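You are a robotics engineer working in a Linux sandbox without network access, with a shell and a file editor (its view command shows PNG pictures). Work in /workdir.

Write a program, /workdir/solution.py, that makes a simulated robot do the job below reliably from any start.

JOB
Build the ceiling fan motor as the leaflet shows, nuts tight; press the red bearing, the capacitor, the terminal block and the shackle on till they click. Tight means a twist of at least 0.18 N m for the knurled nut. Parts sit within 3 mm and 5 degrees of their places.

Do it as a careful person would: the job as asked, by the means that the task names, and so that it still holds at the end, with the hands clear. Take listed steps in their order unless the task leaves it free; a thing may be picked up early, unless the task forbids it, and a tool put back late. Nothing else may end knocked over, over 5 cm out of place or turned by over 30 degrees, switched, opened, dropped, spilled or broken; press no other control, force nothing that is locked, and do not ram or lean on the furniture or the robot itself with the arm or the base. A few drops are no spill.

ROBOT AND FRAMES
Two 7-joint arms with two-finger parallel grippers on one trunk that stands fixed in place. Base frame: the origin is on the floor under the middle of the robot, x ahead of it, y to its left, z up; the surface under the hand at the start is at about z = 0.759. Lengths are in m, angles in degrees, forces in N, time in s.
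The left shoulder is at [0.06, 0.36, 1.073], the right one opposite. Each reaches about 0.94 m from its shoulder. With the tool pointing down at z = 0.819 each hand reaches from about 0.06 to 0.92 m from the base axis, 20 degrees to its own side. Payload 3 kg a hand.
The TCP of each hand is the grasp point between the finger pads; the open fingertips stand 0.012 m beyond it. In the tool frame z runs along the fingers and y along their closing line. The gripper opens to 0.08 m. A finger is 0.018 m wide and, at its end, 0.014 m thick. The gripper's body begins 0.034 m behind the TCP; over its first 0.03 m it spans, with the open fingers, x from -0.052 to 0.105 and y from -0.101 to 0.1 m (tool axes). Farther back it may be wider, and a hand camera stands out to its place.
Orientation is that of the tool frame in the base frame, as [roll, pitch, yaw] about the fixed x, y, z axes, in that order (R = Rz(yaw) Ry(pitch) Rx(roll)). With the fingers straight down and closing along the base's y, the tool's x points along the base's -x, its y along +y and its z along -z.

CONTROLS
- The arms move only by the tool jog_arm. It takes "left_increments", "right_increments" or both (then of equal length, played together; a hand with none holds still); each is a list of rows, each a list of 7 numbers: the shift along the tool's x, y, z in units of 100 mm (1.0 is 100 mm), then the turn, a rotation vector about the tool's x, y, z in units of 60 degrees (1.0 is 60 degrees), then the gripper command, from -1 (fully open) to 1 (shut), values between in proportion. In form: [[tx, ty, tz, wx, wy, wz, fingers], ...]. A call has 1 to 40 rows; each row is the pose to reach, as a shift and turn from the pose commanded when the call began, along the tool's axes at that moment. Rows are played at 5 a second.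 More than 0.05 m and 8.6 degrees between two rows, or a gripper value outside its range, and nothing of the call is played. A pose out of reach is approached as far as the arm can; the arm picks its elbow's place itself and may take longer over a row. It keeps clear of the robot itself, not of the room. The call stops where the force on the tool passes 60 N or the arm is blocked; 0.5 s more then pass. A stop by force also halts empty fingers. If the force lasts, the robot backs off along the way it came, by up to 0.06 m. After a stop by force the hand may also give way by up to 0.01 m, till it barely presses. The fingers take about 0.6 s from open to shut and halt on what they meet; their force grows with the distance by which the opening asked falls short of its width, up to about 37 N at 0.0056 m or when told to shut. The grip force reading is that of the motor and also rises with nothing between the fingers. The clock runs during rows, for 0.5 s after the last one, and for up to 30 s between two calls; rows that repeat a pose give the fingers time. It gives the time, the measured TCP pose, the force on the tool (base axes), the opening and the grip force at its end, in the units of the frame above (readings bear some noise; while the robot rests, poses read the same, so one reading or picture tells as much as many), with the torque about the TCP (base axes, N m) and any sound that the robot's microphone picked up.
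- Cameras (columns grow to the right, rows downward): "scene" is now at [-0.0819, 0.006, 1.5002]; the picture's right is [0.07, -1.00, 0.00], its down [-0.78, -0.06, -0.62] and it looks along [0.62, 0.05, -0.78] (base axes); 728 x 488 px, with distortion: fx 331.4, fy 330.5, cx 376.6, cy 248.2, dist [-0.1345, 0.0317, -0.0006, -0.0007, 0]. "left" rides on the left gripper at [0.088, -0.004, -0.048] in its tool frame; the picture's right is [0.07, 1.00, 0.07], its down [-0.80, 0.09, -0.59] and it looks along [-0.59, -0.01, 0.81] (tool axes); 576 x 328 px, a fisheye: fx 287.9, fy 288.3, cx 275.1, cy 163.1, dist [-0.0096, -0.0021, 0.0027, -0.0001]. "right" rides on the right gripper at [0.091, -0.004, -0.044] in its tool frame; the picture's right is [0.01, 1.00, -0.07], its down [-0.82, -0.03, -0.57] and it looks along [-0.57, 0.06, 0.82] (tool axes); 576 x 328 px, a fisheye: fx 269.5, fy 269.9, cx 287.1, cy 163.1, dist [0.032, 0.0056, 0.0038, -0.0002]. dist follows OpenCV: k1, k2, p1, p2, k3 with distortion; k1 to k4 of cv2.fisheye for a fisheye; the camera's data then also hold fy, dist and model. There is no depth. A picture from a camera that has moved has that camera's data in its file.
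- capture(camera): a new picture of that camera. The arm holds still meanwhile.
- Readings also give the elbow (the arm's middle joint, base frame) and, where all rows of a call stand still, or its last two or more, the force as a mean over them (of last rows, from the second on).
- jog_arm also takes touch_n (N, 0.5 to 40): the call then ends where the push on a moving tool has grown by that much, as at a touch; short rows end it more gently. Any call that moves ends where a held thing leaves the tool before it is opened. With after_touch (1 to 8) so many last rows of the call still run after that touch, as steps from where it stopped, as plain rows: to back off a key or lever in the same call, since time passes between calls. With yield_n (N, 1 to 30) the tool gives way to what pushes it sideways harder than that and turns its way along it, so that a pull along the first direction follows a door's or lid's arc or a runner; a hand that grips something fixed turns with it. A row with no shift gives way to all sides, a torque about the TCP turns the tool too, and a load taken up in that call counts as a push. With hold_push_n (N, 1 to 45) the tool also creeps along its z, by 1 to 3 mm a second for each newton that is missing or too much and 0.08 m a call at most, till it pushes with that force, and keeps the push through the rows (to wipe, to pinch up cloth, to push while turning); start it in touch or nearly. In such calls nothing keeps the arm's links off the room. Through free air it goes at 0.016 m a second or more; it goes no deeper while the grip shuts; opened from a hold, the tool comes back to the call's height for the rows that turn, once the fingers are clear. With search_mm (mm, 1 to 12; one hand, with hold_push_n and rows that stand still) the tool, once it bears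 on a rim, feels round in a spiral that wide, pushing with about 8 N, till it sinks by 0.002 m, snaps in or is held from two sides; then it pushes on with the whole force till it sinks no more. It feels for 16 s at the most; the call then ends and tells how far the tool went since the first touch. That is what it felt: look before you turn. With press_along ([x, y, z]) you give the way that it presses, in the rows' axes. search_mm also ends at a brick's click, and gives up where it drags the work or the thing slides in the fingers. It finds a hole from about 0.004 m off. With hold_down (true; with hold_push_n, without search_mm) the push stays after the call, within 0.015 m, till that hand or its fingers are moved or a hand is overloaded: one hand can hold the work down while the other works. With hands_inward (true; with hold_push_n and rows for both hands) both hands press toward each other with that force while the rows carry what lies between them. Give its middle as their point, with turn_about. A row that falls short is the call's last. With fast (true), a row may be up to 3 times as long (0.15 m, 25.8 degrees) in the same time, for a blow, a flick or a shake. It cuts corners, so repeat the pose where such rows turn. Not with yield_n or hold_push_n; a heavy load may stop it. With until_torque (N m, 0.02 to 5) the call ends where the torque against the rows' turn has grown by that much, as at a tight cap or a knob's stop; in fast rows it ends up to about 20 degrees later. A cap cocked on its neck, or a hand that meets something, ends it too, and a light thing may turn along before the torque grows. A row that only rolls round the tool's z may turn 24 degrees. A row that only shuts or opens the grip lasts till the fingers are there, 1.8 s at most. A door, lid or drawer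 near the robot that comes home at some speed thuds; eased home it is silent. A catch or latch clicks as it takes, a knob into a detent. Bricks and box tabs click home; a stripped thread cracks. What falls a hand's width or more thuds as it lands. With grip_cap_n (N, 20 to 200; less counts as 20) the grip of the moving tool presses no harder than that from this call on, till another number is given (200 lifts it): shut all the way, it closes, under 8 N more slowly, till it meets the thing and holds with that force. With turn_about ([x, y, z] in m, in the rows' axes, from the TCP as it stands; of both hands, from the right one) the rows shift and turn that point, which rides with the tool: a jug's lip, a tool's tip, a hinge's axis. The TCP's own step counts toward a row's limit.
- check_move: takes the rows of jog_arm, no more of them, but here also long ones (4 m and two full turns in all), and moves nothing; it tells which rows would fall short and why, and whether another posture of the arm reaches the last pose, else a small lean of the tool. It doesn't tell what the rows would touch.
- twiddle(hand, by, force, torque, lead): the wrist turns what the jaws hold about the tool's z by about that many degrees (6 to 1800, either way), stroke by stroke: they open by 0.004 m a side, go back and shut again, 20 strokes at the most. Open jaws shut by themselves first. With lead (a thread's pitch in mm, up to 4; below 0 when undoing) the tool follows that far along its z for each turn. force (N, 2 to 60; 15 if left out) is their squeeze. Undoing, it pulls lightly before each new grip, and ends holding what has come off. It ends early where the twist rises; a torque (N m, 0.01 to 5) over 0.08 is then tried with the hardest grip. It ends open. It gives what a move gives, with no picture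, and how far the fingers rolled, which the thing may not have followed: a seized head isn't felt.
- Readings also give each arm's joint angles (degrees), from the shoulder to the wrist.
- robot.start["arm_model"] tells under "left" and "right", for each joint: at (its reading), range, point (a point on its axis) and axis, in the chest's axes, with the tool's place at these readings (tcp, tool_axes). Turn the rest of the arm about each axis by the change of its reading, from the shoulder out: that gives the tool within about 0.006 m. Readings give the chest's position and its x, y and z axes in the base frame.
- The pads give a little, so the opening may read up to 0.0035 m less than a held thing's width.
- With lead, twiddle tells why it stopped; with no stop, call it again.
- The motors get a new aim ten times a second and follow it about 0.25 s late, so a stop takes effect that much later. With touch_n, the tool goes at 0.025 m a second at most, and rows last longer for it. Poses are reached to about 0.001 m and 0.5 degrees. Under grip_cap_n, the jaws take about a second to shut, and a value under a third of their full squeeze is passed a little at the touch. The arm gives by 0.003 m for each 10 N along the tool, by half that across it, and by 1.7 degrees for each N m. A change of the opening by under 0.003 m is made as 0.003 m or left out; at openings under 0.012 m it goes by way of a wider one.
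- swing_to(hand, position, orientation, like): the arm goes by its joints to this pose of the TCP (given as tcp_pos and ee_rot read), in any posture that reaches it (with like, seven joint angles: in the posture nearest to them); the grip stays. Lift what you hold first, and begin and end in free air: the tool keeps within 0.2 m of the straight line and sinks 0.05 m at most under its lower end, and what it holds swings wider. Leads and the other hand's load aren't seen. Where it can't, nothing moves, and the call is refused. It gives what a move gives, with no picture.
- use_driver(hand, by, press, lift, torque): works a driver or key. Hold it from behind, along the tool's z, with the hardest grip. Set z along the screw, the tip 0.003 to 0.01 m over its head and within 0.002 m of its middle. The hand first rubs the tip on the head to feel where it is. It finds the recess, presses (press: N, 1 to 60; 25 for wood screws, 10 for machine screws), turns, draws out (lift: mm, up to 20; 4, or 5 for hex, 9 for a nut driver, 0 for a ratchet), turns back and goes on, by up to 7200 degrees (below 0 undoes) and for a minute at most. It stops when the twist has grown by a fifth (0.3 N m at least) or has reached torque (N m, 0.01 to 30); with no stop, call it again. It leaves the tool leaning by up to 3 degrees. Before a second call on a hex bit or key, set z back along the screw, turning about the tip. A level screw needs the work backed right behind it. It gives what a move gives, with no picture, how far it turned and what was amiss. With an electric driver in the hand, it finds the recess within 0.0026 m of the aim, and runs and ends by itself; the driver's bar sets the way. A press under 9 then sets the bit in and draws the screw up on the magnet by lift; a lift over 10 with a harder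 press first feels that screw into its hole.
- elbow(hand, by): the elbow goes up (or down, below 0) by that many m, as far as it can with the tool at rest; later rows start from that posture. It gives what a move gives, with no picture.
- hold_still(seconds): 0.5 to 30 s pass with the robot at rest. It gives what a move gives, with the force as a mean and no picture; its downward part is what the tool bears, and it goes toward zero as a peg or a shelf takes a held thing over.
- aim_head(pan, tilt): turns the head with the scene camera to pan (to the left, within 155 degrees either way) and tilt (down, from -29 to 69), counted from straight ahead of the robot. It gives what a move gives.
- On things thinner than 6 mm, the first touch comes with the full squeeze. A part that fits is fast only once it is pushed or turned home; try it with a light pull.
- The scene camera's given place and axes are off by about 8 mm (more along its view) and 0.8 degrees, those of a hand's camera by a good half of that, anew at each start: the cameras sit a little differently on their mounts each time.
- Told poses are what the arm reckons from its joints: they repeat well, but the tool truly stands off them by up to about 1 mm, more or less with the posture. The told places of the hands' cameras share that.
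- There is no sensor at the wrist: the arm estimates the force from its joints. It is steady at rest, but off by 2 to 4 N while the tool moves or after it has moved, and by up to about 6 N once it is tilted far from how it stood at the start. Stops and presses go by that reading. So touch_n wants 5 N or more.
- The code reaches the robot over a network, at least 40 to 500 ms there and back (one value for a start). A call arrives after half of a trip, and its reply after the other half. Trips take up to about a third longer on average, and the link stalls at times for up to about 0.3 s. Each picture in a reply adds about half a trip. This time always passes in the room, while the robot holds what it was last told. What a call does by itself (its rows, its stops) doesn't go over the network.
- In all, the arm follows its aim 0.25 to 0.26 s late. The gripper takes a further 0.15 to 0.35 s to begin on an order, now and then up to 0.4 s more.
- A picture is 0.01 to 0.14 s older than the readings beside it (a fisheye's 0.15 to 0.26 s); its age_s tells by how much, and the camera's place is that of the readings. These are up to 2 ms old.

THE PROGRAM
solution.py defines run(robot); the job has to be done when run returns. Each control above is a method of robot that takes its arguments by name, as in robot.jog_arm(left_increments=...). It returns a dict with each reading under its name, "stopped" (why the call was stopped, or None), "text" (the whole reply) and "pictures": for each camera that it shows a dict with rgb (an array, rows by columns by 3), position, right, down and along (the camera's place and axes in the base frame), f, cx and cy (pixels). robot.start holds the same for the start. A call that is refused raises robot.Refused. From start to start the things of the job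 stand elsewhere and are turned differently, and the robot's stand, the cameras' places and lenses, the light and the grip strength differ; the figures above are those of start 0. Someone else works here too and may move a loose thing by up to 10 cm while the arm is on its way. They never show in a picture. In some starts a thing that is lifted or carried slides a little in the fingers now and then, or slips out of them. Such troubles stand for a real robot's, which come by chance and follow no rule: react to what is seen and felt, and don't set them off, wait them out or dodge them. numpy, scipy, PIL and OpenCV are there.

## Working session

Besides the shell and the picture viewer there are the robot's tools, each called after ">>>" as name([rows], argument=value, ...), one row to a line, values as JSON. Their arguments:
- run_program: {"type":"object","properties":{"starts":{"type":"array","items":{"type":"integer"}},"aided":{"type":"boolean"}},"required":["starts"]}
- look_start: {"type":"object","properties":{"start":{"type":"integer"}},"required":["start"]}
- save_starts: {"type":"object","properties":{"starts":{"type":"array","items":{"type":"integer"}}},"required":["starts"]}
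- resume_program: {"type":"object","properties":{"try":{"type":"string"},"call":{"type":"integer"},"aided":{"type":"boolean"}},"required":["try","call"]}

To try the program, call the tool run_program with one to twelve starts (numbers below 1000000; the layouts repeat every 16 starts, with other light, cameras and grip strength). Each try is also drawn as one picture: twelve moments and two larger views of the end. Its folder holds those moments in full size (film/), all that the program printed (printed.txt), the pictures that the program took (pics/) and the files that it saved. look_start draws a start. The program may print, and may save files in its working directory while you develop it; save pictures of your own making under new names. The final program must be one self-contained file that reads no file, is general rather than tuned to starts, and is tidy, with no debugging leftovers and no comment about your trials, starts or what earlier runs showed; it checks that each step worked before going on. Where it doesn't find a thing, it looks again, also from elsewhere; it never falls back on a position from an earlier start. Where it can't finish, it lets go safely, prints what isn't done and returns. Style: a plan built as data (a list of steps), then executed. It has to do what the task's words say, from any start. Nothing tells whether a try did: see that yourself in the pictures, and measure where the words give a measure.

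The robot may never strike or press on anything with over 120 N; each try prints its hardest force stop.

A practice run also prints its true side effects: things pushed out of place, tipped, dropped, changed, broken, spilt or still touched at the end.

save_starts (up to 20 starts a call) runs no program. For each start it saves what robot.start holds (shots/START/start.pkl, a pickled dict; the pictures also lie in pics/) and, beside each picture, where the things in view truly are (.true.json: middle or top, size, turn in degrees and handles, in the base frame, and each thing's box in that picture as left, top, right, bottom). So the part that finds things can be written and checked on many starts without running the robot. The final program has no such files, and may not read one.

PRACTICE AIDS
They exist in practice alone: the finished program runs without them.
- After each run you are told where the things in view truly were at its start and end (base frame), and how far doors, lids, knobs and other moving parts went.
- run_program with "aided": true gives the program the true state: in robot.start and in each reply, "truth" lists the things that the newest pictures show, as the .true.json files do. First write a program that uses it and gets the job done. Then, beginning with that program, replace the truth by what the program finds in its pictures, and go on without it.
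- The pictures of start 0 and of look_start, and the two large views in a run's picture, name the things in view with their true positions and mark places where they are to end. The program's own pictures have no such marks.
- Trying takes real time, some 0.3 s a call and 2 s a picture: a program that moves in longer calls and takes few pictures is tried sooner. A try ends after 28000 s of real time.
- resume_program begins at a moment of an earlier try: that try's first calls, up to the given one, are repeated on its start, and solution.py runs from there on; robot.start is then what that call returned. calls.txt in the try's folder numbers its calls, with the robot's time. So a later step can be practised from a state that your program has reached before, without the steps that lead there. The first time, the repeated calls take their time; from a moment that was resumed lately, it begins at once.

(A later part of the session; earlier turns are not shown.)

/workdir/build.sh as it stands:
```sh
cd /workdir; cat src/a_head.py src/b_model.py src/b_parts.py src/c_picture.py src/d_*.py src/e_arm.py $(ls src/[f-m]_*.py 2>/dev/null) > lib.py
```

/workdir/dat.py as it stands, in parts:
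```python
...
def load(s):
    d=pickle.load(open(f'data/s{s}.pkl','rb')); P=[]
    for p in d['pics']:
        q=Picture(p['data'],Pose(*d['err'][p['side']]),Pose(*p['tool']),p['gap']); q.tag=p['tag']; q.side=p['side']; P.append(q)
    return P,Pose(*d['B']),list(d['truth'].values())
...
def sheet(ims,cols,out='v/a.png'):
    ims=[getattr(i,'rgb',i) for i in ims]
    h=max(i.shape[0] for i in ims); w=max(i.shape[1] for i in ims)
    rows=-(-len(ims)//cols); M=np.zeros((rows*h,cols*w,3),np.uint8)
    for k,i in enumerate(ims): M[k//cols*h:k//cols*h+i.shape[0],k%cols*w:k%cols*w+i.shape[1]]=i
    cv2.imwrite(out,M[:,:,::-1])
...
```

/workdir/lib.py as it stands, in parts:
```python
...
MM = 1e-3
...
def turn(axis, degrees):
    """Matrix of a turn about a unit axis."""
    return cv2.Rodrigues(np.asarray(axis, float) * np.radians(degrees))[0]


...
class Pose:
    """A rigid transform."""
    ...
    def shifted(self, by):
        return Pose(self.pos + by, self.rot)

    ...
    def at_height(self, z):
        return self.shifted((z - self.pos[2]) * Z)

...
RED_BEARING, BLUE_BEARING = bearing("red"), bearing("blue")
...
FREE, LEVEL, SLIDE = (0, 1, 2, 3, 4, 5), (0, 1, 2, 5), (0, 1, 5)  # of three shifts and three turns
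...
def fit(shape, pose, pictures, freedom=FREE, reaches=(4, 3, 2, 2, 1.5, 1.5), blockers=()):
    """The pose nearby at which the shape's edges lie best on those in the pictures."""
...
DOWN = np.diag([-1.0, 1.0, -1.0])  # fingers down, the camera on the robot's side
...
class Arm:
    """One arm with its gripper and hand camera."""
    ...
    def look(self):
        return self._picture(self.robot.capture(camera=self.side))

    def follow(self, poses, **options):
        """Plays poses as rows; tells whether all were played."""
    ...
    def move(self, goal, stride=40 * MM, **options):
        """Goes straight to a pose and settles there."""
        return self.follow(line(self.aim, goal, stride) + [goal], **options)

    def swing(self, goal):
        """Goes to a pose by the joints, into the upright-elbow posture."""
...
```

```bash
cd /workdir && cat src/c_picture.py src/d_vision.py src/e_arm.py
```

```text
# ------------------------------------------------------------------------- pictures

# Hue and its half-width, then the rise and fall of saturation and of relative brightness.
ANY = (-2, -1, 98, 99)
COLOURS = {
    "red": (0, 36, (0.3, 0.45, 2, 3), ANY),
    "brown": (8, 40, (0.2, 0.35, 2, 3), ANY),
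    "copper": (25, 30, (0.55, 0.75, 2, 3), ANY),
    "yellow": (42, 36, (0.55, 0.75, 2, 3), ANY),
    "green": (135, 70, (0.15, 0.3, 2, 3), ANY),
    "blue": (222, 50, (0.15, 0.3, 2, 3), ANY),
    "white": (0, 999, (-2, -1, 0.2, 0.35), (0.7, 1.05, 98, 99)),
    "grey": (0, 999, (-2, -1, 0.2, 0.35), (0.3, 0.5, 98, 99)),
    "black": (0, 999, ANY, (-2, -1, 0.5, 0.75)),
}


def sample(image, pixels):
    """An image's values at pixels of any array shape; zero outside it."""
    flat = np.asarray(pixels, np.float32).reshape(-1, 2)
    padded = np.resize(flat, (len(flat) // 256 + 1, 256, 2))
    values = cv2.remap(image, padded, None, cv2.INTER_LINEAR).reshape(-1, *image.shape[2:])
    return values[:len(flat)].reshape(*np.shape(pixels)[:-1], *image.shape[2:])


class Picture:
    """A hand camera's picture, with the camera's and the tool's pose."""

    def __init__(self, data, mount_error, tool, gap, white=(1, 1, 1)):
        self.rgb = np.ascontiguousarray(data["rgb"], dtype=np.uint8)
        axes = np.column_stack([data["right"], data["down"], data["along"]])
        self.told = Pose(data["position"], Rotation.from_matrix(axes).as_matrix())
        self.pose = self.told @ mount_error
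        self.focal = np.array([data["f"], data.get("fy", data["f"])])
        self.centre = np.array([data["cx"], data["cy"]])
        self.dist = np.asarray(data["dist"], float)
        self.tool, self.white = tool, np.float32(white)
        self._likeness = {}
        self.fingers = [s.moved(tool) for s in finger_solids(gap)]

    def _stretch(self, angle):
        a, k = angle * angle, self.dist
        return 1 + a * (k[0] + a * (k[1] + a * (k[2] + a * k[3])))

    def project(self, points):
        """Pixels of base-frame points, by the fisheye model."""
        c = self.pose.local(points)
        radius = np.hypot(c[..., 0], c[..., 1]) + 1e-12
        angle = np.minimum(np.arctan2(radius, c[..., 2]), 1.6)
        return c[..., :2] * (angle * self._stretch(angle) / radius)[..., None] * self.focal + self.centre

    def bearings(self, pixels):
        """Unit directions of pixels, in the camera's axes."""
        flat = (np.asarray(pixels, float) - self.centre) / self.focal
        radius = angle = np.linalg.norm(flat, axis=-1, keepdims=True) + 1e-12
        for _ in range(10):
            angle = radius / self._stretch(np.minimum(angle, 1.4))
        return np.concatenate([flat / radius * np.sin(angle), np.cos(angle)], -1)

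    def shows(self, pixels):
        """Which pixels lie inside the picture."""
        return sample(self.inside, pixels) > 0.99

    def sees(self, points, blockers=()):
        """Which points lie inside the picture, hidden neither by a finger nor by a blocker."""
        seen = self.shows(self.project(points))
        for solid in self.fingers:
            seen &= ~solid.hides(points, self.pose.pos, 1 * MM)
        for solid in blockers:
            seen &= ~solid.hides(points, self.pose.pos, -0.8 * MM)
        return seen

    def edge_pixels(self, points, tangents):
        """Pixels of edge points, and the edges' unit normals in the picture."""
        pixels = self.project(points)
        along = unit(self.project(points + 0.1 * MM * tangents) - pixels)
        return pixels, along[..., ::-1] * (1, -1)

    @cached_property
    def inside(self):
        rows, columns = np.indices(self.rgb.shape[:2])
        off_axis = np.hypot(columns - self.centre[0], rows - self.centre[1]) / self.focal[0]
        return np.pad(off_axis[3:-3, 3:-3] < 1.05, 3).astype(np.float32)

    @cached_property
    def slopes(self):
        """Products of the colour gradients (xx, yy, xy), in units of the picture's grain."""
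        smooth = cv2.GaussianBlur(np.log(self.rgb.astype(np.float32) + 25), (0, 0), 0.7)
        gx, gy = cv2.Scharr(smooth, -1, 1, 0, scale=1 / 32), cv2.Scharr(smooth, -1, 0, 1, scale=1 / 32)
        slopes = np.dstack([(gx * gx).sum(2), (gy * gy).sum(2), (gx * gy).sum(2)])
        return slopes / np.float32(5 * np.median(slopes[::3, ::3, 0] + slopes[::3, ::3, 1]) + 1e-3)

    @cached_property
    def grain(self):
        """Edge direction as a doubled-angle vector whose length nears 1 on a clear edge."""
        xx, yy, xy = cv2.split(self.slopes)
        return cv2.GaussianBlur(np.dstack([xx - yy, 2 * xy]) / (xx + yy + 1)[..., None], (0, 0), 0.7)

    @cached_property
    def tones(self):
        """Hue, saturation, and brightness against the surroundings."""
        balanced = cv2.GaussianBlur(self.rgb / self.white, (0, 0), 0.7)
        hue, saturation, value = cv2.split(cv2.cvtColor(balanced, cv2.COLOR_RGB2HSV))
        around = cv2.medianBlur(np.uint8(np.clip(value[::4, ::4], 0, 255)), 31)
        return hue, saturation, value / (cv2.resize(around, value.shape[::-1]) + np.float32(1))

    def likeness(self, colour, pixels):
        """How well pixels match a named colour, from 0 to 1."""
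        if colour not in self._likeness:
            hue, saturation, value = self.tones
            middle, width, saturations, values = COLOURS[colour]
            match = np.clip(2 - 2 * np.abs(wrap(hue - middle)) / width, 0, 1)
            match = match * np.interp(saturation, saturations, (0, 1, 1, 0)) * np.interp(value, values, (0, 1, 1, 0))
            self._likeness[colour] = match.astype(np.float32)
        return sample(self._likeness[colour], pixels)


def find_mount_error(pictures):
    """The pose of a camera relative to its told pose, from features seen in several pictures."""
    sift, matcher = cv2.SIFT_create(900, contrastThreshold=0.015), cv2.BFMatcher()
    features = []
    for picture in pictures:
        points, codes = sift.detectAndCompute(cv2.cvtColor(picture.rgb, cv2.COLOR_RGB2GRAY), None)
        features.append((picture.bearings(np.array([p.pt for p in points]) - 0.25), codes))
    index, bearings = [], []
    for i, j in itertools.combinations(range(len(pictures)), 2):
        for best, second in matcher.knnMatch(features[i][1], features[j][1], k=2):
            a, b = features[i][0][best.queryIdx], features[j][0][best.trainIdx]
            rides_along = np.linalg.norm(a - b) < 0.01
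            if best.distance < 0.75 * second.distance and not rides_along:
                index.append((i, j))
                bearings.append((a, b))
    index, bearings = np.array(index), np.array(bearings)
    rots = np.array([p.told.rot for p in pictures])[index]
    places = np.array([p.told.pos for p in pictures])[index]

    def as_pose(x):
        return Pose(x[:3], cv2.Rodrigues(x[3:])[0])

    def misses(x):
        """How far the two rays of each match pass each other, in about pixels."""
        error = as_pose(x)
        rays = np.einsum("nkij,nkj->nki", rots, bearings @ error.rot.T)
        base = np.diff(places + rots @ error.pos, axis=1)
        scale = np.sqrt((np.cross(rays, base) ** 2).sum((1, 2)))
        return (np.cross(rays[:, 0], rays[:, 1]) * base[:, 0]).sum(1) / scale * pictures[0].focal[0]

    x = np.zeros(6)
    for limit, softness in ((20, 3), (4, 0.7), (1.2, 0.3)):
        good = np.abs(misses(x)) < limit
        x = least_squares(lambda v: misses(v)[good], x, loss="cauchy", f_scale=softness, x_scale=0.01).x
    print("calibration", good.sum(), len(good), np.median(np.abs(misses(x)[good])).round(3), (x[:3] / MM).round(2), np.degrees(x[3:]).round(3))  # DEV
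    if good.sum() < 100:
        raise Trouble("too few features to calibrate the camera")
    return as_pose(x)


# ------------------------------------------------------------------------- finding parts

FREE, LEVEL, SLIDE = (0, 1, 2, 3, 4, 5), (0, 1, 2, 5), (0, 1, 5)  # of three shifts and three turns


def grid(*ticks):
    return np.stack(np.meshgrid(*ticks, indexing="ij"), -1)


def edge_match(picture, pixels, normals):
    """How clearly the picture has an edge with that normal at each pixel, up to 1."""
    grain = sample(picture.grain, pixels)
    nx, ny = normals[..., 0], normals[..., 1]
    return grain[..., 0] * (nx * nx - ny * ny) + grain[..., 1] * 2 * nx * ny


def match(shape, pose, pictures, shifts=np.zeros((1, 3)), blockers=()):
    """How well the pictures show the shape at a pose, up to 1, for each of some small shifts."""
    total, weight = np.zeros(len(shifts)), 0.0
    middle = pose.apply(shape.middle)
    for picture in pictures:
        edges, patches = shape.seen_from(pose.local(picture.pose.pos))
        groups = [thinned(edges, 140), *(thinned(p, 24) for p in patches.values())]
        seen = picture.sees(pose.apply(np.vstack([g[:, :3] for g in groups])), blockers)
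        seen = np.split(seen, np.cumsum([len(g) for g in groups])[:-1])
        share = seen[0].mean()
        if share < 0.2:
            continue
        edges, *points = (g[s] for g, s in zip(groups, seen))
        slide = (picture.project(middle + shifts) - picture.project(middle))[:, None]
        pixels, normals = picture.edge_pixels(pose.apply(edges[:, :3]), edges[:, 3:] @ pose.rot.T)
        outline = edge_match(picture, pixels + slide, normals).mean(1)
        tints = [picture.likeness(colour, picture.project(pose.apply(p)) + slide).mean(1)
                 for colour, p in zip(patches, points) if len(p)]
        total += share * np.maximum(outline, 0) * (0.3 + 0.7 * np.mean(tints, axis=0) if tints else 0.7)
        weight += share
    return total / max(weight, 0.3)


def find_edges(picture, pixels, normals, reach):
    """How far along each normal the nearest clear edge lies, in pixels, and how much it counts."""
    steps = np.arange(-np.ceil(2 * reach) - 1, np.ceil(2 * reach) + 2) / 2
    slopes = sample(picture.slopes, pixels[:, None] + normals[:, None] * steps[:, None])
    nx, ny = normals[:, :1], normals[:, 1:]
    power = np.maximum(slopes[..., 0] * nx * nx + slopes[..., 1] * ny * ny + 2 * slopes[..., 2] * nx * ny, 0)
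    clarity = (power / (slopes[..., 0] + slopes[..., 1] + 1))[:, 1:-1] ** 2
    before, here, after = (np.sqrt(power[:, k:len(steps) - 2 + k]) for k in range(3))
    peaks = (here >= before) & (here > after)
    best = np.arange(len(pixels)), np.argmax(peaks * clarity * here ** 0.3 * np.exp(-(steps[1:-1] / reach) ** 2), 1)
    between = (before - after)[best] / np.minimum((before - 2 * here + after)[best], -1e-6) / 4
    return steps[1:-1][best[1]] + np.clip(between, -0.25, 0.25), (peaks * clarity)[best]


def fit(shape, pose, pictures, freedom=FREE, reaches=(4, 3, 2, 2, 1.5, 1.5), blockers=()):
    """The pose nearby at which the shape's edges lie best on those in the pictures."""
    freedom = list(freedom)
    for reach in reaches:
        middle, rows, misses, weights = pose.apply(shape.middle), [], [], []
        for picture in pictures:
            edges = shape.seen_from(pose.local(picture.pose.pos))[0]
            edges = edges[picture.sees(pose.apply(edges[:, :3]), blockers)]
            if len(edges) < 8:
                continue
            points = pose.apply(edges[:, :3])
            pixels, normals = picture.edge_pixels(points, edges[:, 3:] @ pose.rot.T)
            miss, weight = find_edges(picture, pixels, normals, reach)
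            moved = picture.project(points[:, None] + MM * np.eye(3)) - pixels[:, None]
            pull = (moved * normals[:, None]).sum(2)
            rows.append(np.c_[pull, np.cross(points - middle, pull) / shape.radius])
            misses.append(miss)
            weights.append(weight)
        if not rows:
            break
        rows, misses, weights = np.vstack(rows)[:, freedom], np.concatenate(misses), np.concatenate(weights)
        step = np.zeros(6)
        for _ in range(4):
            weighted = rows.T * weights / (1 + ((misses - rows @ step[freedom]) / (0.35 * reach)) ** 2)
            step[freedom] = np.linalg.solve(weighted @ rows + 0.3 * np.eye(len(freedom)), weighted @ misses)
        rot = cv2.Rodrigues(step[3:] * MM / shape.radius)[0] @ pose.rot
        pose = Pose(middle + step[:3] * MM - rot @ shape.middle, rot)
    return pose


# ------------------------------------------------------------------------- arms

DOWN = np.diag([-1.0, 1.0, -1.0])  # fingers down, the camera on the robot's side
WIDEST = 80 * MM
FINGERTIP = 12 * MM  # beyond the TCP
PALM = 34 * MM  # behind the TCP


class Kinematics:
    """Forward and inverse kinematics of one arm, with its elbow kept upright."""

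    def __init__(self, model, chest):
        self.rest = np.array(model["at"])
        self.limits = np.array(model["range"])
        self.points = chest.apply(model["point"])
        self.axes = unit(np.array(model["axis"]) @ chest.rot.T)
        self.tool = chest @ Pose(model["tcp"], Rotation.from_matrix(np.transpose(model["tool_axes"])).as_matrix())

    def forward(self, angles):
        """The tool's pose, and a point and the direction of each joint's axis."""
        moved, points, axes = Pose(), [], []
        for point, axis, change in zip(self.points, self.axes, angles - self.rest):
            points.append(moved.apply(point))
            axes.append(moved.rot @ axis)
            rot = turn(axis, change)
            moved = moved @ Pose(point - rot @ point, rot)
        return moved @ self.tool, np.array(points), np.array(axes)

    def solve(self, goal):
        """Joint angles for a tool pose, or None where it cannot be reached with ease."""
        angles, free = np.array([0.0, 10, 0, 120, 0, 60, 0]), [0, 1, 3, 4, 5, 6]
        roll_middle = self.limits[6].mean()
        for count in range(60):
            tool, points, axes = self.forward(angles)
            if count == 0:
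                roll = turn_vector(turn_onto(goal.axis, tool.axis) @ goal.rot @ tool.rot.T)
                angles[6] += roll @ axes[6]
                continue
            error = np.r_[goal.pos - tool.pos, 0.2 * np.radians(turn_vector(goal.rot @ tool.rot.T))]
            if np.linalg.norm(error) < 0.3 * MM:
                angles[6] = roll_middle + wrap(angles[6] - roll_middle)
                margin = np.minimum(angles - self.limits[:, 0], self.limits[:, 1] - angles)
                return angles if margin.min() > 8 and angles[5] > 8 else None
            jacobian = np.c_[np.cross(axes, tool.pos - points), 0.2 * axes][free].T
            step = np.degrees(np.linalg.solve(jacobian.T @ jacobian + 1e-5 * np.eye(6), jacobian.T @ error))
            angles[free] += step * min(1, 15 / np.abs(step).max())
        return None


class Arm:
    """One arm with its gripper and hand camera."""

    def __init__(self, robot, side):
        start = robot.start
        self.robot, self.side = robot, side
        self.inward = 1 if side == "right" else -1
        chest = Pose(start["chest position"], np.transpose(start["chest axes"]))
        self.kinematics = Kinematics(start["arm_model"][side], chest)
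        self.mount_error = Pose()
        self._read(start)
        self.aim, self.opening = self.pose, WIDEST
        self.told_mount = self.pose.inverse() @ self._picture(start).told

    def _read(self, reply):
        def reading(name):
            return np.array(reply[f"{self.side}_{name}"], float)

        self.pose = Pose(reading("tcp_pos"), Rotation.from_euler("xyz", reading("ee_rot"), degrees=True).as_matrix())
        self.force, self.torque = reading("force"), reading("wrist_torque")
        self.gap, self.angles = float(reading("finger_gap")), reading("joint angles")
        self.stopped = reply["stopped"]
        self.reply = reply

    def _picture(self, reply):
        return Picture(reply["pictures"][self.side], self.mount_error, self.pose, self.gap)

    @property
    def mount(self):
        """The camera's pose in the tool frame."""
        return self.told_mount @ self.mount_error

    def look(self):
        return self._picture(self.robot.capture(camera=self.side))

    def follow(self, poses, **options):
        """Plays poses as rows; tells whether all were played."""
        grip = float(np.clip(1 - 2 * self.opening / WIDEST, -1, 1))
        while poses:
            rows = []
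            for pose in poses[:40]:
                step = self.aim.inverse() @ pose
                swing = turn_vector(step.rot)
                if np.linalg.norm(swing) > 150:
                    break
                rows.append([*(step.pos * 10).tolist(), *(swing / 60).tolist(), grip])
            self._read(self.robot.jog_arm(**{f"{self.side}_increments": rows}, **options))
            self.aim, poses = poses[len(rows) - 1], poses[len(rows):]
            lag = self.aim.inverse() @ self.pose
            fell_short = np.linalg.norm(lag.pos) > 16 * MM or np.linalg.norm(turn_vector(lag.rot)) > 3
            if self.stopped or fell_short or "hold_push_n" in options:
                self.aim = self.pose
                return not (self.stopped or fell_short)
        return True

    def move(self, goal, stride=40 * MM, **options):
        """Goes straight to a pose and settles there."""
        return self.follow(line(self.aim, goal, stride) + [goal], **options)

    def swing(self, goal):
        """Goes to a pose by the joints, into the upright-elbow posture."""
        angles = self.kinematics.solve(goal)
        if angles is None:
            raise Trouble("a pose is out of reach")
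        euler = Rotation.from_matrix(goal.rot).as_euler("xyz", degrees=True)
        self._read(self.robot.swing_to(hand=self.side, position=goal.pos.tolist(),
                                       orientation=euler.tolist(), like=angles.tolist()))
        self.aim = self.pose if self.stopped else goal


def line(start, goal, stride, swing=7.5):
    """Evenly spaced poses from just after start to goal."""
    shift, spin = goal.pos - start.pos, turn_vector(goal.rot @ start.rot.T)
    count = int(max(1, np.ceil(np.linalg.norm(shift) / stride), np.ceil(np.linalg.norm(spin) / swing)))
    return [start.shifted(shift * k / count).turned(turn(spin, k / count)) for k in range(1, count + 1)]
```

```bash
cd /workdir && cat src/survey.py dat.py mont.py
```

```text
import pickle
def run(robot):
    R,L=Arm(robot,'right'),Arm(robot,'left'); out={'truth':{}}
    t=[t for t in robot.start['truth'] if t['name']=='rotor ring'][0]
    rot=turn(Z,t['yaw']+90); B=Pose(np.array(t['centre'])+rot@[-.1165,.2113,.034],rot); out['B']=(B.pos,B.rot); out['pics']=[]
    def view(A,tag,pt,yaw,tilt,dist,off=0):
        r=B.rot@turn(Z,yaw)@turn(Y,tilt)@DOWN
        g=Pose(B.apply(pt)-r@A.mount.apply(dist*turn(X,off)@Z),r)
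        try: A.swing(g)
        except (Trouble,robot.Refused) as e: print(tag,pt,yaw,e); return
        e=A.pose.pos-g.pos
        if A.stopped or np.linalg.norm(e)>.002: print(tag,A.stopped,e)
        A.move(g)
        o=robot.capture(camera=A.side)
        for t in o['truth']: out['truth'][(t['name'],tuple(t['centre']))]=t
        out['pics'].append(dict(tag=tag,side=A.side,data=o['pictures'][A.side],tool=(A.pose.pos,A.pose.rot),gap=A.gap,q=A.angles,t=A.reply['t'],truth=o['truth']))
    L.swing(Pose([.47,.36,1.0],DOWN))
    for A in (R,L):
        for yaw,tilt,d in ((0,0,.30),(0,30,.22),(-55,0,.19),(0,0,.17),(60,25,.21),(110,0,.18),(170,0,.2),(120,25,.26)):
            view(A,'cal',[0,0,-.01],yaw*A.inward,tilt,d)
        if A is R:
            A.move(A.aim.at_height(1.0))
            for pt in ([0,-.24,-.04],[.12,-.3,-.04],[.02,-.42,-.04],[-.07,-.42,-.04]): view(A,'wide',pt,0,15,.27)
            view(A,'wide',[-.02,-.48,-.04],-50,5,.25)
            for pt in ([-.04,-.22,-.035],[-.09,-.40,-.035],[-.01,-.40,-.035]): view(A,'near',pt,0,5,.19,8)
            A.move(A.aim.at_height(1.0))
            view(A,'leaflet',[.36,-.33,.06],0,-25,.3)
            A.swing(Pose([.47,-.3,1.0],DOWN))
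    A.move(A.aim.at_height(1.0))
    for pt in ([-.1,.06,-.04],[-.08,.2,-.04],[.02,.18,-.04],[-.03,.4,-.03]): view(A,'wide',pt,0,15,.27)
    view(A,'wide',[-.03,.4,-.03],-50,15,.24)
    for pt in ([.04,.19,-.035],[-.08,.17,-.035]): view(A,'near',pt,0,5,.17,8)
    pickle.dump(out,open('survey.pkl','wb'))
import pickle,numpy as np,cv2
from lib import *
def load(s):
    d=pickle.load(open(f'data/s{s}.pkl','rb')); P=[]
    for p in d['pics']:
        q=Picture(p['data'],Pose(*d['err'][p['side']]),Pose(*p['tool']),p['gap']); q.tag=p['tag']; q.side=p['side']; P.append(q)
    return P,Pose(*d['B']),list(d['truth'].values())
class V:
    def __init__(s,p,pt,half,n,gain=1):
        o=p.pose.pos; a=np.array(pt)-o; d=np.linalg.norm(a); a/=d
        r=unit(np.cross(a,Z)) if a[2]>-0.97 else unit(np.cross(a,X)); dn=np.cross(a,r); s.f=n/2*d/half; s.c=n/2-.5; s.pose=Pose(o,np.c_[r,dn,a])
        u,v=np.meshgrid(np.arange(n),np.arange(n))
        uv=p.project(o+a+((u-s.c)/s.f)[...,None]*r+((v-s.c)/s.f)[...,None]*dn).astype(np.float32)
        s.rgb=cv2.remap(p.rgb,uv[...,0],uv[...,1],cv2.INTER_CUBIC)
        if gain!=1: s.rgb=np.uint8(255*(s.rgb/255.)**(1/gain))
    def px(s,P):
        c=s.pose.local(P).reshape(-1,3); return c[:,:2]/c[:,2:]*s.f+s.c
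    def draw(s,P,col=(0,255,0)):
        for u in s.px(P):
            i,j=np.int32(np.round(u))
            if 0<=i<s.rgb.shape[1] and 0<=j<s.rgb.shape[0]: s.rgb[j,i]=col
        return s
    def text(s,t):
        for k,l in enumerate(t.split('\n')): cv2.putText(s.rgb,l,(2,11+12*k),0,0.38,(255,255,0),1)
        return s
def sheet(ims,cols,out='v/a.png'):
    ims=[getattr(i,'rgb',i) for i in ims]
    h=max(i.shape[0] for i in ims); w=max(i.shape[1] for i in ims)
    rows=-(-len(ims)//cols); M=np.zeros((rows*h,cols*w,3),np.uint8)
    for k,i in enumerate(ims): M[k//cols*h:k//cols*h+i.shape[0],k%cols*w:k%cols*w+i.shape[1]]=i
    cv2.imwrite(out,M[:,:,::-1])
def ortho(p,B,x0,x1,y0,y1,z,res):
    A,C=np.meshgrid(np.arange(x1,x0,-res),np.arange(y1,y0,-res),indexing='ij')
    uv=p.project(B.apply(np.stack([A,C,A*0+z],-1))).astype(np.float32)
    return cv2.remap(p.rgb,uv[...,0],uv[...,1],cv2.INTER_CUBIC)
import sys,cv2,numpy as np
# mont.py out cols scale rot files...
out,cols,sc,rot=sys.argv[1],int(sys.argv[2]),float(sys.argv[3]),int(sys.argv[4])
ims=[]
for f in sys.argv[5:]:
    im=cv2.imread(f)
    if rot and 'scene' not in f: im=im[::-1,::-1]
    im=cv2.resize(im,None,fx=sc,fy=sc,interpolation=cv2.INTER_CUBIC if sc>1 else cv2.INTER_AREA)
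    cv2.putText(im,f.split('/')[-1][:-4],(4,14),0,0.5,(0,255,255),1); ims.append(im)
h=max(i.shape[0] for i in ims); w=max(i.shape[1] for i in ims)
rows=-(-len(ims)//cols); M=np.zeros((rows*h,cols*w,3),np.uint8)
for k,i in enumerate(ims): M[k//cols*h:k//cols*h+i.shape[0],k%cols*w:k%cols*w+i.shape[1]]=i
cv2.imwrite(out,M)
```

View /workdir/start0/pics/000_scene.png

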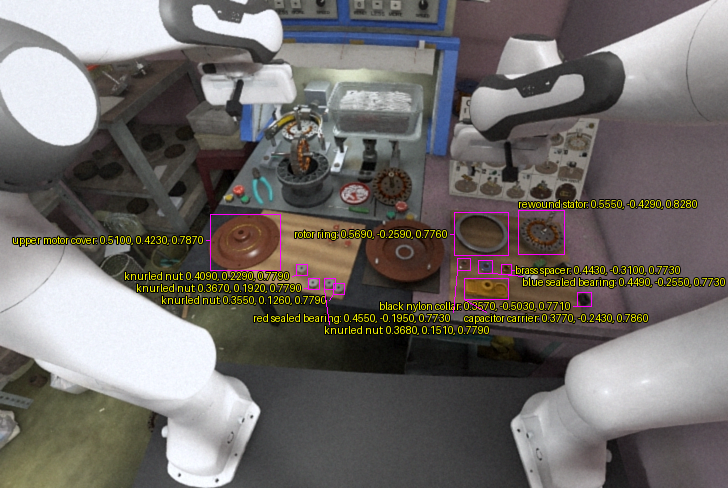

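```bash
cd /workdir && cat t1.py dims.py prep.py; ls v runs | head -80; python -c "
from dat import *
P,B,T=load(0)
for t in T: print(t)
print([(p.tag,p.side) for p in P])
"
```

```text
from dat import *
L=pickle.load(open('v0.pkl','rb'))
P=[Picture(p,Pose(),Pose(p['tp'],p['tR']),0.08) for p in L]
P2=load(0)[0]
def show(shape,pose,pics,half=None,n=300):
    out=[]
    for p in pics:
        e,_=shape.seen_from(pose.local(p.pose.pos)); W=pose.apply(e[:,:3])
        out.append(V(p,pose.apply(shape.middle),half or max(shape.radius,shape.height/2)*1.3,n,1.4).draw(W[p.sees(W)]))
    return out
def best(shape,c,rots,pics):
    sh=grid(*[np.arange(-4,4.1,1)*MM]*2,[0]).reshape(-1,3); r=[]
    for rot in rots:
        pose=Pose(np.array(c)-rot@shape.middle,rot); m=match(shape,pose,pics,sh); r.append((m.max(),pose.shifted(sh[m.argmax()])))
    pose=max(r,key=lambda a:a[0])[1]
    pose=fit(shape,pose,pics,LEVEL); print(shape.name,match(shape,pose,pics).round(2),(pose.pos/MM).round(1),round(pose.yaw,1)); return pose
yaws=lambda b=np.eye(3),st=6:[turn(Z,a)@b for a in range(0,360,st)]
items={}
if __name__=='__main__':
  for shape,c,rots,pics in ((SHACKLE,[0.447,-0.47,0.78],yaws(turn(X,90)),[P[i] for i in (32,33,34,35,37)]),(CAPACITOR,[0.418,-0.359,0.781],yaws(turn(X,90)),[P[i] for i in (32,33,34,35,37)]),(BLOCK,[0.459,-0.405,0.777],yaws(),[P[i] for i in (32,33,34,35,37)]),
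    (CARRIER,[.377,-.243,.786],[turn(Z,-96)],[P[i] for i in (38,39,40,41,43)]),(COVER,[.51,.423,.787],yaws(st=2)[:45],P[28:32]),(HOUSING,[.4752,-.0364,.8186],[turn(Z,-6)],P[:12]),(NUT,[.409,.229,.779],[np.eye(3)],P[24:28]),(WASHER,[.52,.168,.777],[np.eye(3)],P2[-5:]),(STATOR,[.555,-.429,.8275],[np.eye(3)],[P[i] for i in (34,35,37,44,45,46)])):
    items[shape.name]=(best(shape,c,rots,pics),pics)
  pickle.dump(items,open('items.pkl','wb'))
from dat import *
items=pickle.load(open('items.pkl','rb'))
def tune(name,make,x0,free=LEVEL):
    pose,pics=items[name]; keys=list(x0); x=np.array([x0[k] for k in keys],float)
    def sc(x):
        sh=Shape('',make(**dict(zip(keys,x)))); t=0;n=0
        for p in pics:
            e=sh.seen_from(pose.local(p.pose.pos))[0]; e=e[p.sees(pose.apply(e[:,:3]))]
            px,nm=p.edge_pixels(pose.apply(e[:,:3]),e[:,3:]@pose.rot.T); s=sample(p.slopes,px)
            t+=(np.maximum(s[:,0]*nm[:,0]**2+s[:,1]*nm[:,1]**2+2*s[:,2]*nm[:,0]*nm[:,1],0)**.35).sum(); n+=len(e)
        return t/n
    for st in (1,.7,.4,.2):
        for i in range(len(x)):
            c=[x+np.eye(len(x))[i]*st*k for k in (-2,-1,0,1,2)]; x=max(c,key=sc)
        pose=fit(Shape('',make(**dict(zip(keys,x)))),pose,pics,free,(2,2,1.5))
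    print(name,{k:round(float(v),1) for k,v in zip(keys,x)},(pose.pos/MM).round(1),round(pose.yaw,1))
if __name__=='__main__':
  tune('shackle',lambda r,a,b,w,wi,h,L,z,r1,r2,s:[tube(r,0,a),box((-w,w),(-h,h),(a,b)),box((-w,-wi),(-h,h),(b,L)),box((wi,w),(-h,h),(b,L)),roller(r1,-s,s,z),roller(r2,-12,-s,z),roller(r2,s,12,z)],dict(r=11.5,a=20,b=22.5,w=14.5,wi=12.5,h=12.5,L=54,z=42,r1=8,r2=11.5,s=8))
  tune('capacitor',lambda r,L,a,b,c,d,e:[tube(r,0,L),tube(r,a,b,paint=True),tube(r,c,d,paint=True),disc(e,L)],dict(r=13.5,L=46,a=13,b=16,c=35,d=38,e=12))
  tune('terminal block',lambda a,b,h:[box((-a,a),(-b,b),(0,h))],dict(a=9,b=16,h=18))
  tune('carrier',lambda x0,x1,w,t,r,b,H,R,Ri,h,cx,a0,a1,a2,a3,y0,y1,h2:[box((x0,x1),(-w,w),(0,t)),tube(r,t,H,bore=b),tube(R,t,h,bore=Ri,at=(cx,0)),box((a0,a1),(-y1,y1),(t,h2)),box((a2,a3),(-y1,y1),(t,h2)),box((a1,a2),(-y1,-y0),(t,h2)),box((a1,a2),(y0,y1),(t,h2))],dict(x0=-54,x1=54,w=21,t=4,r=14,b=7.5,H=21,R=17,Ri=14,h=10,cx=35,a0=-48,a1=-45,a2=-26,a3=-23,y0=16.5,y1=19,h2=10))
  tune('lower housing',lambda c,r,h:[tube(103,-7,0,bore=76.5),*(tube(r,0,h,at=s*c/92) for s in STUDS)],dict(c=92,r=3,h=17))
  tune('upper cover',lambda c,r,t,b,R,z:[tube(103,0,t,bore=0),tube(R,z,38,bore=b),*(disc(r,t,at=s*c/92) for s in STUDS)],dict(c=92,r=3.8,t=5.5,b=8.3,R=21,z=26))
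  tune('nut',lambda r,a,R,b:[tube(r,0,a),tube(R,a,23),disc(b,23)],dict(r=8,a=12,R=12.8,b=3))
  tune('washer',lambda r,b:[tube(r,0,2,bore=b)],dict(r=9,b=3.6))
  tune('stator',lambda R,a,b,r,L,c,r0,r1:[tube(R,a,b),tube(r1,b,c,bore=r0),tube(r,0,L)],dict(R=63.3,a=14,b=30,r=7,L=119,c=36,r0=34.5,r1=46))
from solution import *
import glob,time
for s in range(16):
    d=pickle.load(open(glob.glob(f'runs/00[56]_start{s}/survey.pkl')[0],'rb'))
    d['err']={}
    for side in ('right','left'):
        P=[Picture(p['data'],Pose(),Pose(*p['tool']),p['gap']) for p in d['pics'] if p['side']==side and p['tag']=='cal']
        print(s,side[0],end=' '); e=find_mount_error(P); d['err'][side]=(e.pos,e.rot)
    pickle.dump(d,open(f'data/s{s}.pkl','wb'))
runs:
002_start0
003_start0
004_start2
005_start0
005_start1
005_start2
005_start3
006_start10
006_start11
006_start12
006_start13
006_start14
006_start15
006_start4
006_start5
006_start6
006_start7
006_start8
006_start9

v:
a.png
b.png
r0.png
s0.png
sc0.png
sc1.png
sc2.png
sc3.png
{'name': 'rotor ring', 'centre': [0.569, -0.259, 0.776], 'size': [0.152, 0.152, 0.016], 'yaw': -96.0, 'tilt': 0, 'foot_top_z': [0.768, 0.784]}
{'name': 'rewound stator', 'centre': [0.555, -0.429, 0.828], 'size': [0.127, 0.127, 0.119], 'yaw': -96.0, 'tilt': 0, 'foot_top_z': [0.768, 0.887]}
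{'name': 'brass spacer', 'centre': [0.443, -0.31, 0.773], 'size': [0.023, 0.023, 0.011], 'yaw': -96.0, 'tilt': 0, 'foot_top_z': [0.768, 0.779]}
{'name': 'blue sealed bearing', 'centre': [0.449, -0.255, 0.773], 'size': [0.035, 0.035, 0.01], 'yaw': -96.0, 'tilt': 0, 'foot_top_z': [0.768, 0.778]}
{'name': 'upper motor cover', 'centre': [0.51, 0.423, 0.787], 'size': [0.206, 0.206, 0.038], 'yaw': -36.0, 'tilt': 0, 'foot_top_z': [0.768, 0.806]}
{'name': 'red fibre washer', 'centre': [0.567, 0.161, 0.777], 'size': [0.018, 0.018, 0.002], 'yaw': 171.0, 'tilt': 0, 'foot_top_z': [0.776, 0.778]}
{'name': 'red fibre washer', 'centre': [0.557, 0.118, 0.777], 'size': [0.018, 0.018, 0.002], 'yaw': -160.0, 'tilt': 0, 'foot_top_z': [0.776, 0.778]}
{'name': 'red fibre washer', 'centre': [0.52, 0.168, 0.777], 'size': [0.018, 0.018, 0.002], 'yaw': 171.0, 'tilt': 0, 'foot_top_z': [0.776, 0.778]}
{'name': 'red fibre washer', 'centre': [0.51, 0.12, 0.777], 'size': [0.018, 0.018, 0.002], 'yaw': -15.0, 'tilt': 0, 'foot_top_z': [0.776, 0.778]}
{'name': 'black nylon collar', 'centre': [0.357, -0.503, 0.771], 'size': [0.032, 0.032, 0.014], 'yaw': -64.0, 'tilt': 21, 'foot_top_z': [0.757, 0.786]}
{'name': 'capacitor carrier', 'centre': [0.377, -0.243, 0.786], 'size': [0.108, 0.042, 0.021], 'yaw': -96.0, 'tilt': 0, 'foot_top_z': [0.776, 0.797]}
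{'name': 'red sealed bearing', 'centre': [0.455, -0.195, 0.773], 'size': [0.035, 0.035, 0.01], 'yaw': -96.0, 'tilt': 0, 'foot_top_z': [0.768, 0.778]}
{'name': 'knurled nut', 'centre': [0.409, 0.229, 0.779], 'size': [0.026, 0.026, 0.023], 'yaw': 176.0, 'tilt': 0, 'foot_top_z': [0.768, 0.791]}
{'name': 'knurled nut', 'centre': [0.355, 0.126, 0.779], 'size': [0.026, 0.026, 0.023], 'yaw': 67.0, 'tilt': 0, 'foot_top_z': [0.768, 0.791]}
{'name': 'knurled nut', 'centre': [0.367, 0.192, 0.779], 'size': [0.026, 0.026, 0.023], 'yaw': -47.0, 'tilt': 0, 'foot_top_z': [0.768, 0.791]}
{'name': 'knurled nut', 'centre': [0.368, 0.151, 0.779], 'size': [0.026, 0.026, 0.023], 'yaw': -144.0, 'tilt': 0, 'foot_top_z': [0.768, 0.791]}
{'name': 'can capacitor', 'centre': [0.42, -0.361, 0.781], 'size': [0.027, 0.027, 0.048], 'yaw': -50.0, 'tilt': 90, 'foot_top_z': [0.768, 0.795]}
[('cal', 'right'), ('cal', 'right'), ('cal', 'right'), ('cal', 'right'), ('cal', 'right'), ('cal', 'right'), ('cal', 'right'), ('cal', 'right'), ('wide', 'right'), ('wide', 'right'), ('wide', 'right'), ('wide', 'right'), ('wide', 'right'), ('near', 'right'), ('near', 'right'), ('leaflet', 'right'), ('cal', 'left'), ('cal', 'left'), ('cal', 'left'), ('cal', 'left'), ('cal', 'left'), ('cal', 'left'), ('cal', 'left'), ('cal', 'left'), ('wide', 'left'), ('wide', 'left'), ('wide', 'left'), ('wide', 'left'), ('wide', 'left'), ('near', 'left'), ('near', 'left')]
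```

```bash
cd /workdir && python -c "
from dat import *
P,B,T=load(0)
sheet([P[i].rgb[::-1,::-1] for i in (0,3,8,9,10,13,14,24,26,27,29,30)],3)
"
```

```text
(no output)
```

View /workdir/v/a.png

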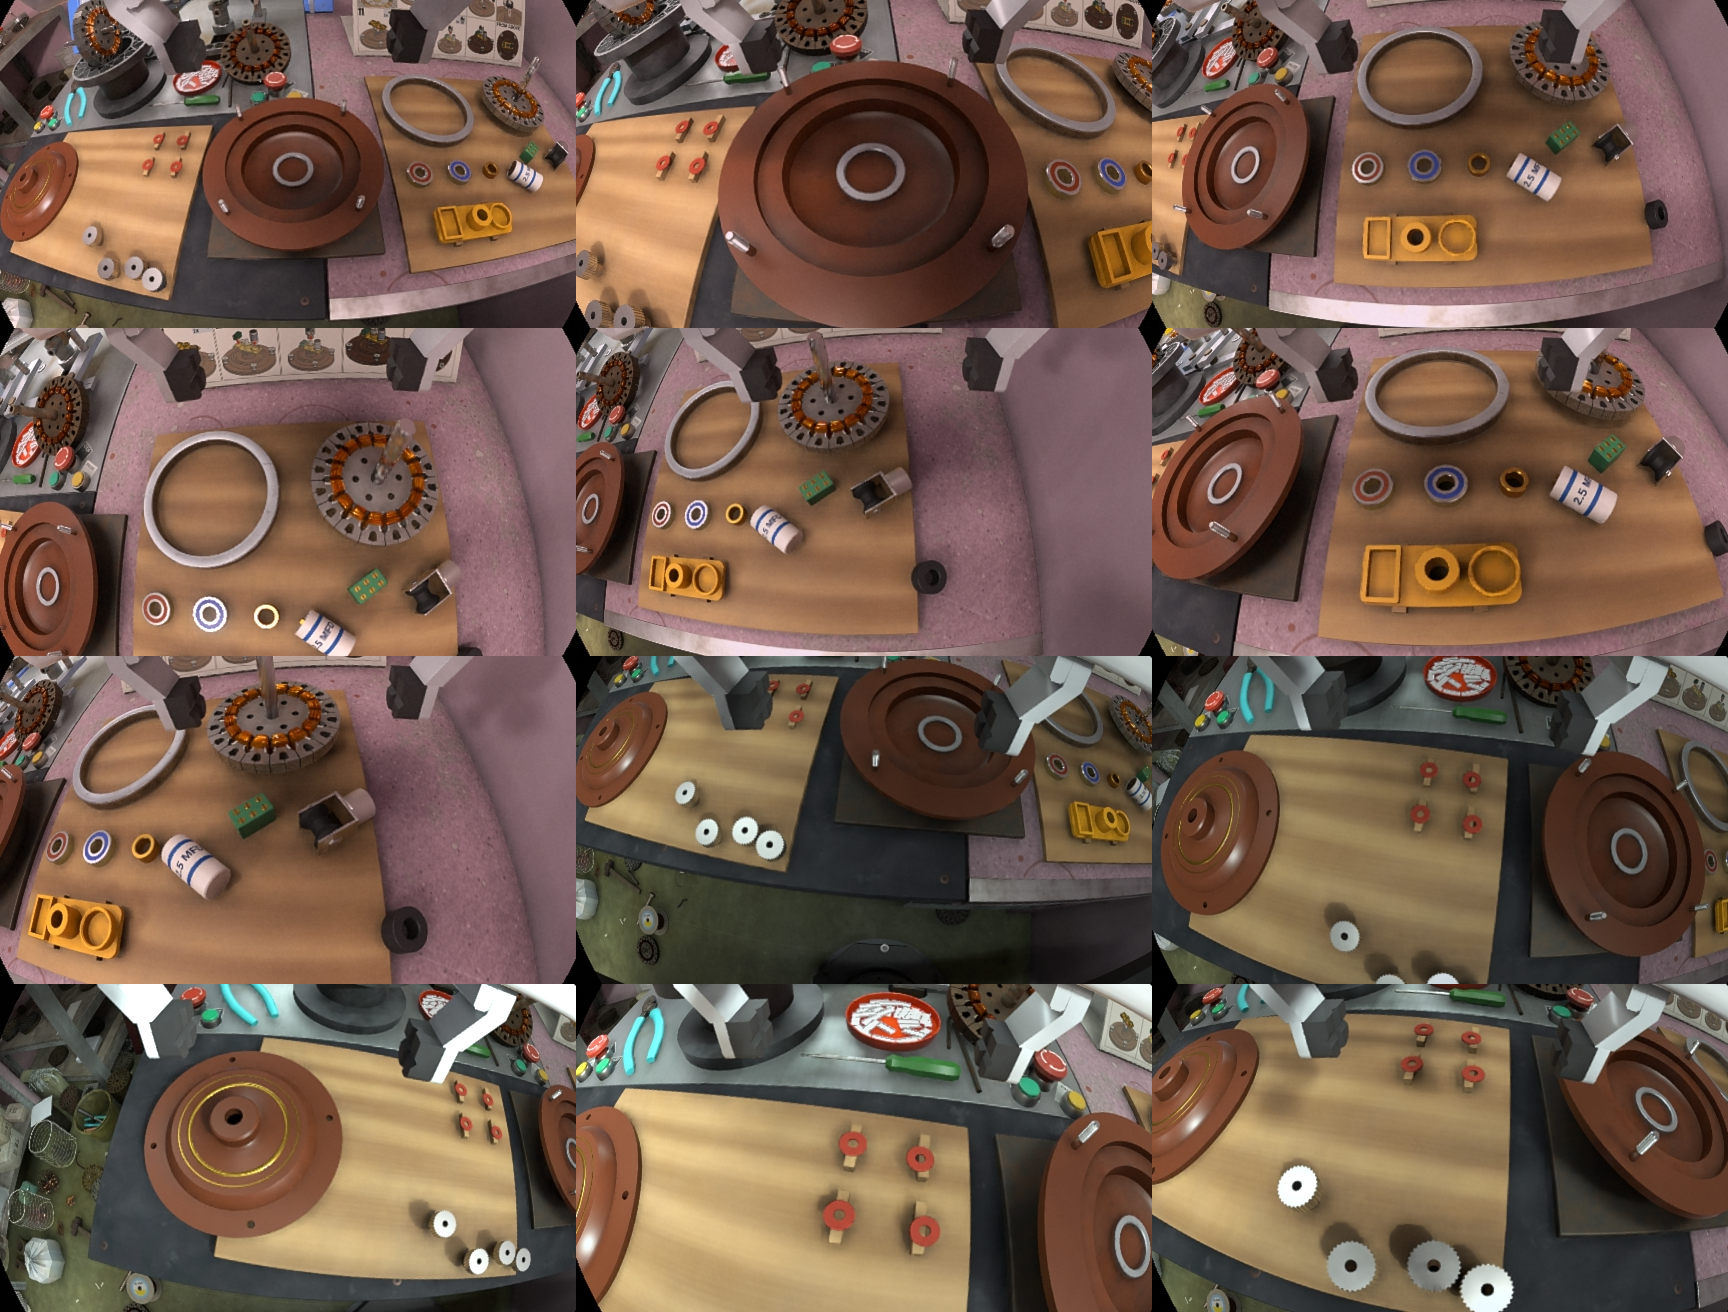

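```bash
cd /workdir && mkdir -p exp && cat > exp/common.py <<'EOF'
import pickle
B0=Pose([.4753,-.0364,.8099],turn(Z,-5.6))
def setup(robot):
    R,L=Arm(robot,'right'),Arm(robot,'left')
    d=pickle.load(open('/workdir/data/s0.pkl','rb'))
    for A in (R,L): A.mount_error=Pose(*d['err'][A.side]); A.opening=A.gap if robot.start[A.side+'_grip_force']<10 else 0
    return R,L
def say(A,tag):
    print(tag,'t%.1f'%A.reply['t'],(A.pose.pos/MM).round(1),'F',A.force,'T',A.torque,'gap%.1f'%(A.gap/MM),'gf',A.reply[A.side+'_grip_force'],A.stopped, A.reply.get('sound') or '')
def truth(A,*names):
    o=A.robot.capture(camera=A.side)
    for t in o.get('truth',[]):
        if any(n in t['name'] for n in names): print('   ',t['name'],t['centre'],t['yaw'],t['tilt'],t['foot_top_z'])
def grip(A,w,**k):
    A.opening=w; A.follow([A.aim]*2,**k)
def top(pos,yaw=0,tilt=0): return Pose(pos,B0.rot@turn(Z,yaw)@turn(Y,tilt)@DOWN)
EOF
cat > exp/e1.py <<'EOF'
def run(robot):
    R,L=setup(robot)
    L.swing(Pose([.47,.36,1.0],DOWN))
    R.swing(top([.455,-.195,.87])); p1=R.look()
    R.move(top([.455,-.195,.82],30)); p2=R.look()
    P=fit(RED_BEARING,Pose([.455,-.195,.768]),[p1,p2],LEVEL); print(P.pos)
    R.opening=.05; R.move(top(P.pos+Z*.04)); say(R,'over')
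    R.move(top(P.pos+Z*.0165)); say(R,'down')
    grip(R,0); say(R,'grip'); print(R.reply['text'])
    R.move(R.aim.at_height(.88)); say(R,'up'); truth(R,'red se')
    R.move(top(B0.pos).at_height(.88)); R.move(top(B0.pos+Z*(-.0194+.0165+.004))); say(R,'over seat'); truth(R,'red se')
    R.move(R.aim.shifted(-Z*.012),1*MM,touch_n=6); say(R,'touch'); print(R.reply['text']); truth(R,'red se')
    grip(R,.045); say(R,'open');truth(R,'red se')
    R.move(R.aim.shifted(Z*.015)); grip(R,0); say(R,'shut')
    R.move(R.aim.shifted(-Z*.02),1*MM,touch_n=6); say(R,'touch'); truth(R,'red se')
    for f in (15,25,35,45):
        R.follow([R.aim]*6,hold_push_n=f); say(R,f'push{f}'); print(R.reply['text'][-300:]); truth(R,'red se')
    print(list(R.reply))
    R.move(R.aim.shifted(Z*.06)); say(R,'up'); truth(R,'red se')
EOF
cat > x.sh <<'EOF'
cd /workdir; ./build.sh; cat lib.py exp/common.py exp/$1.py > solution.py
EOF
chmod +x x.sh build.sh; ./x.sh e1
```

```text
(no output)
```

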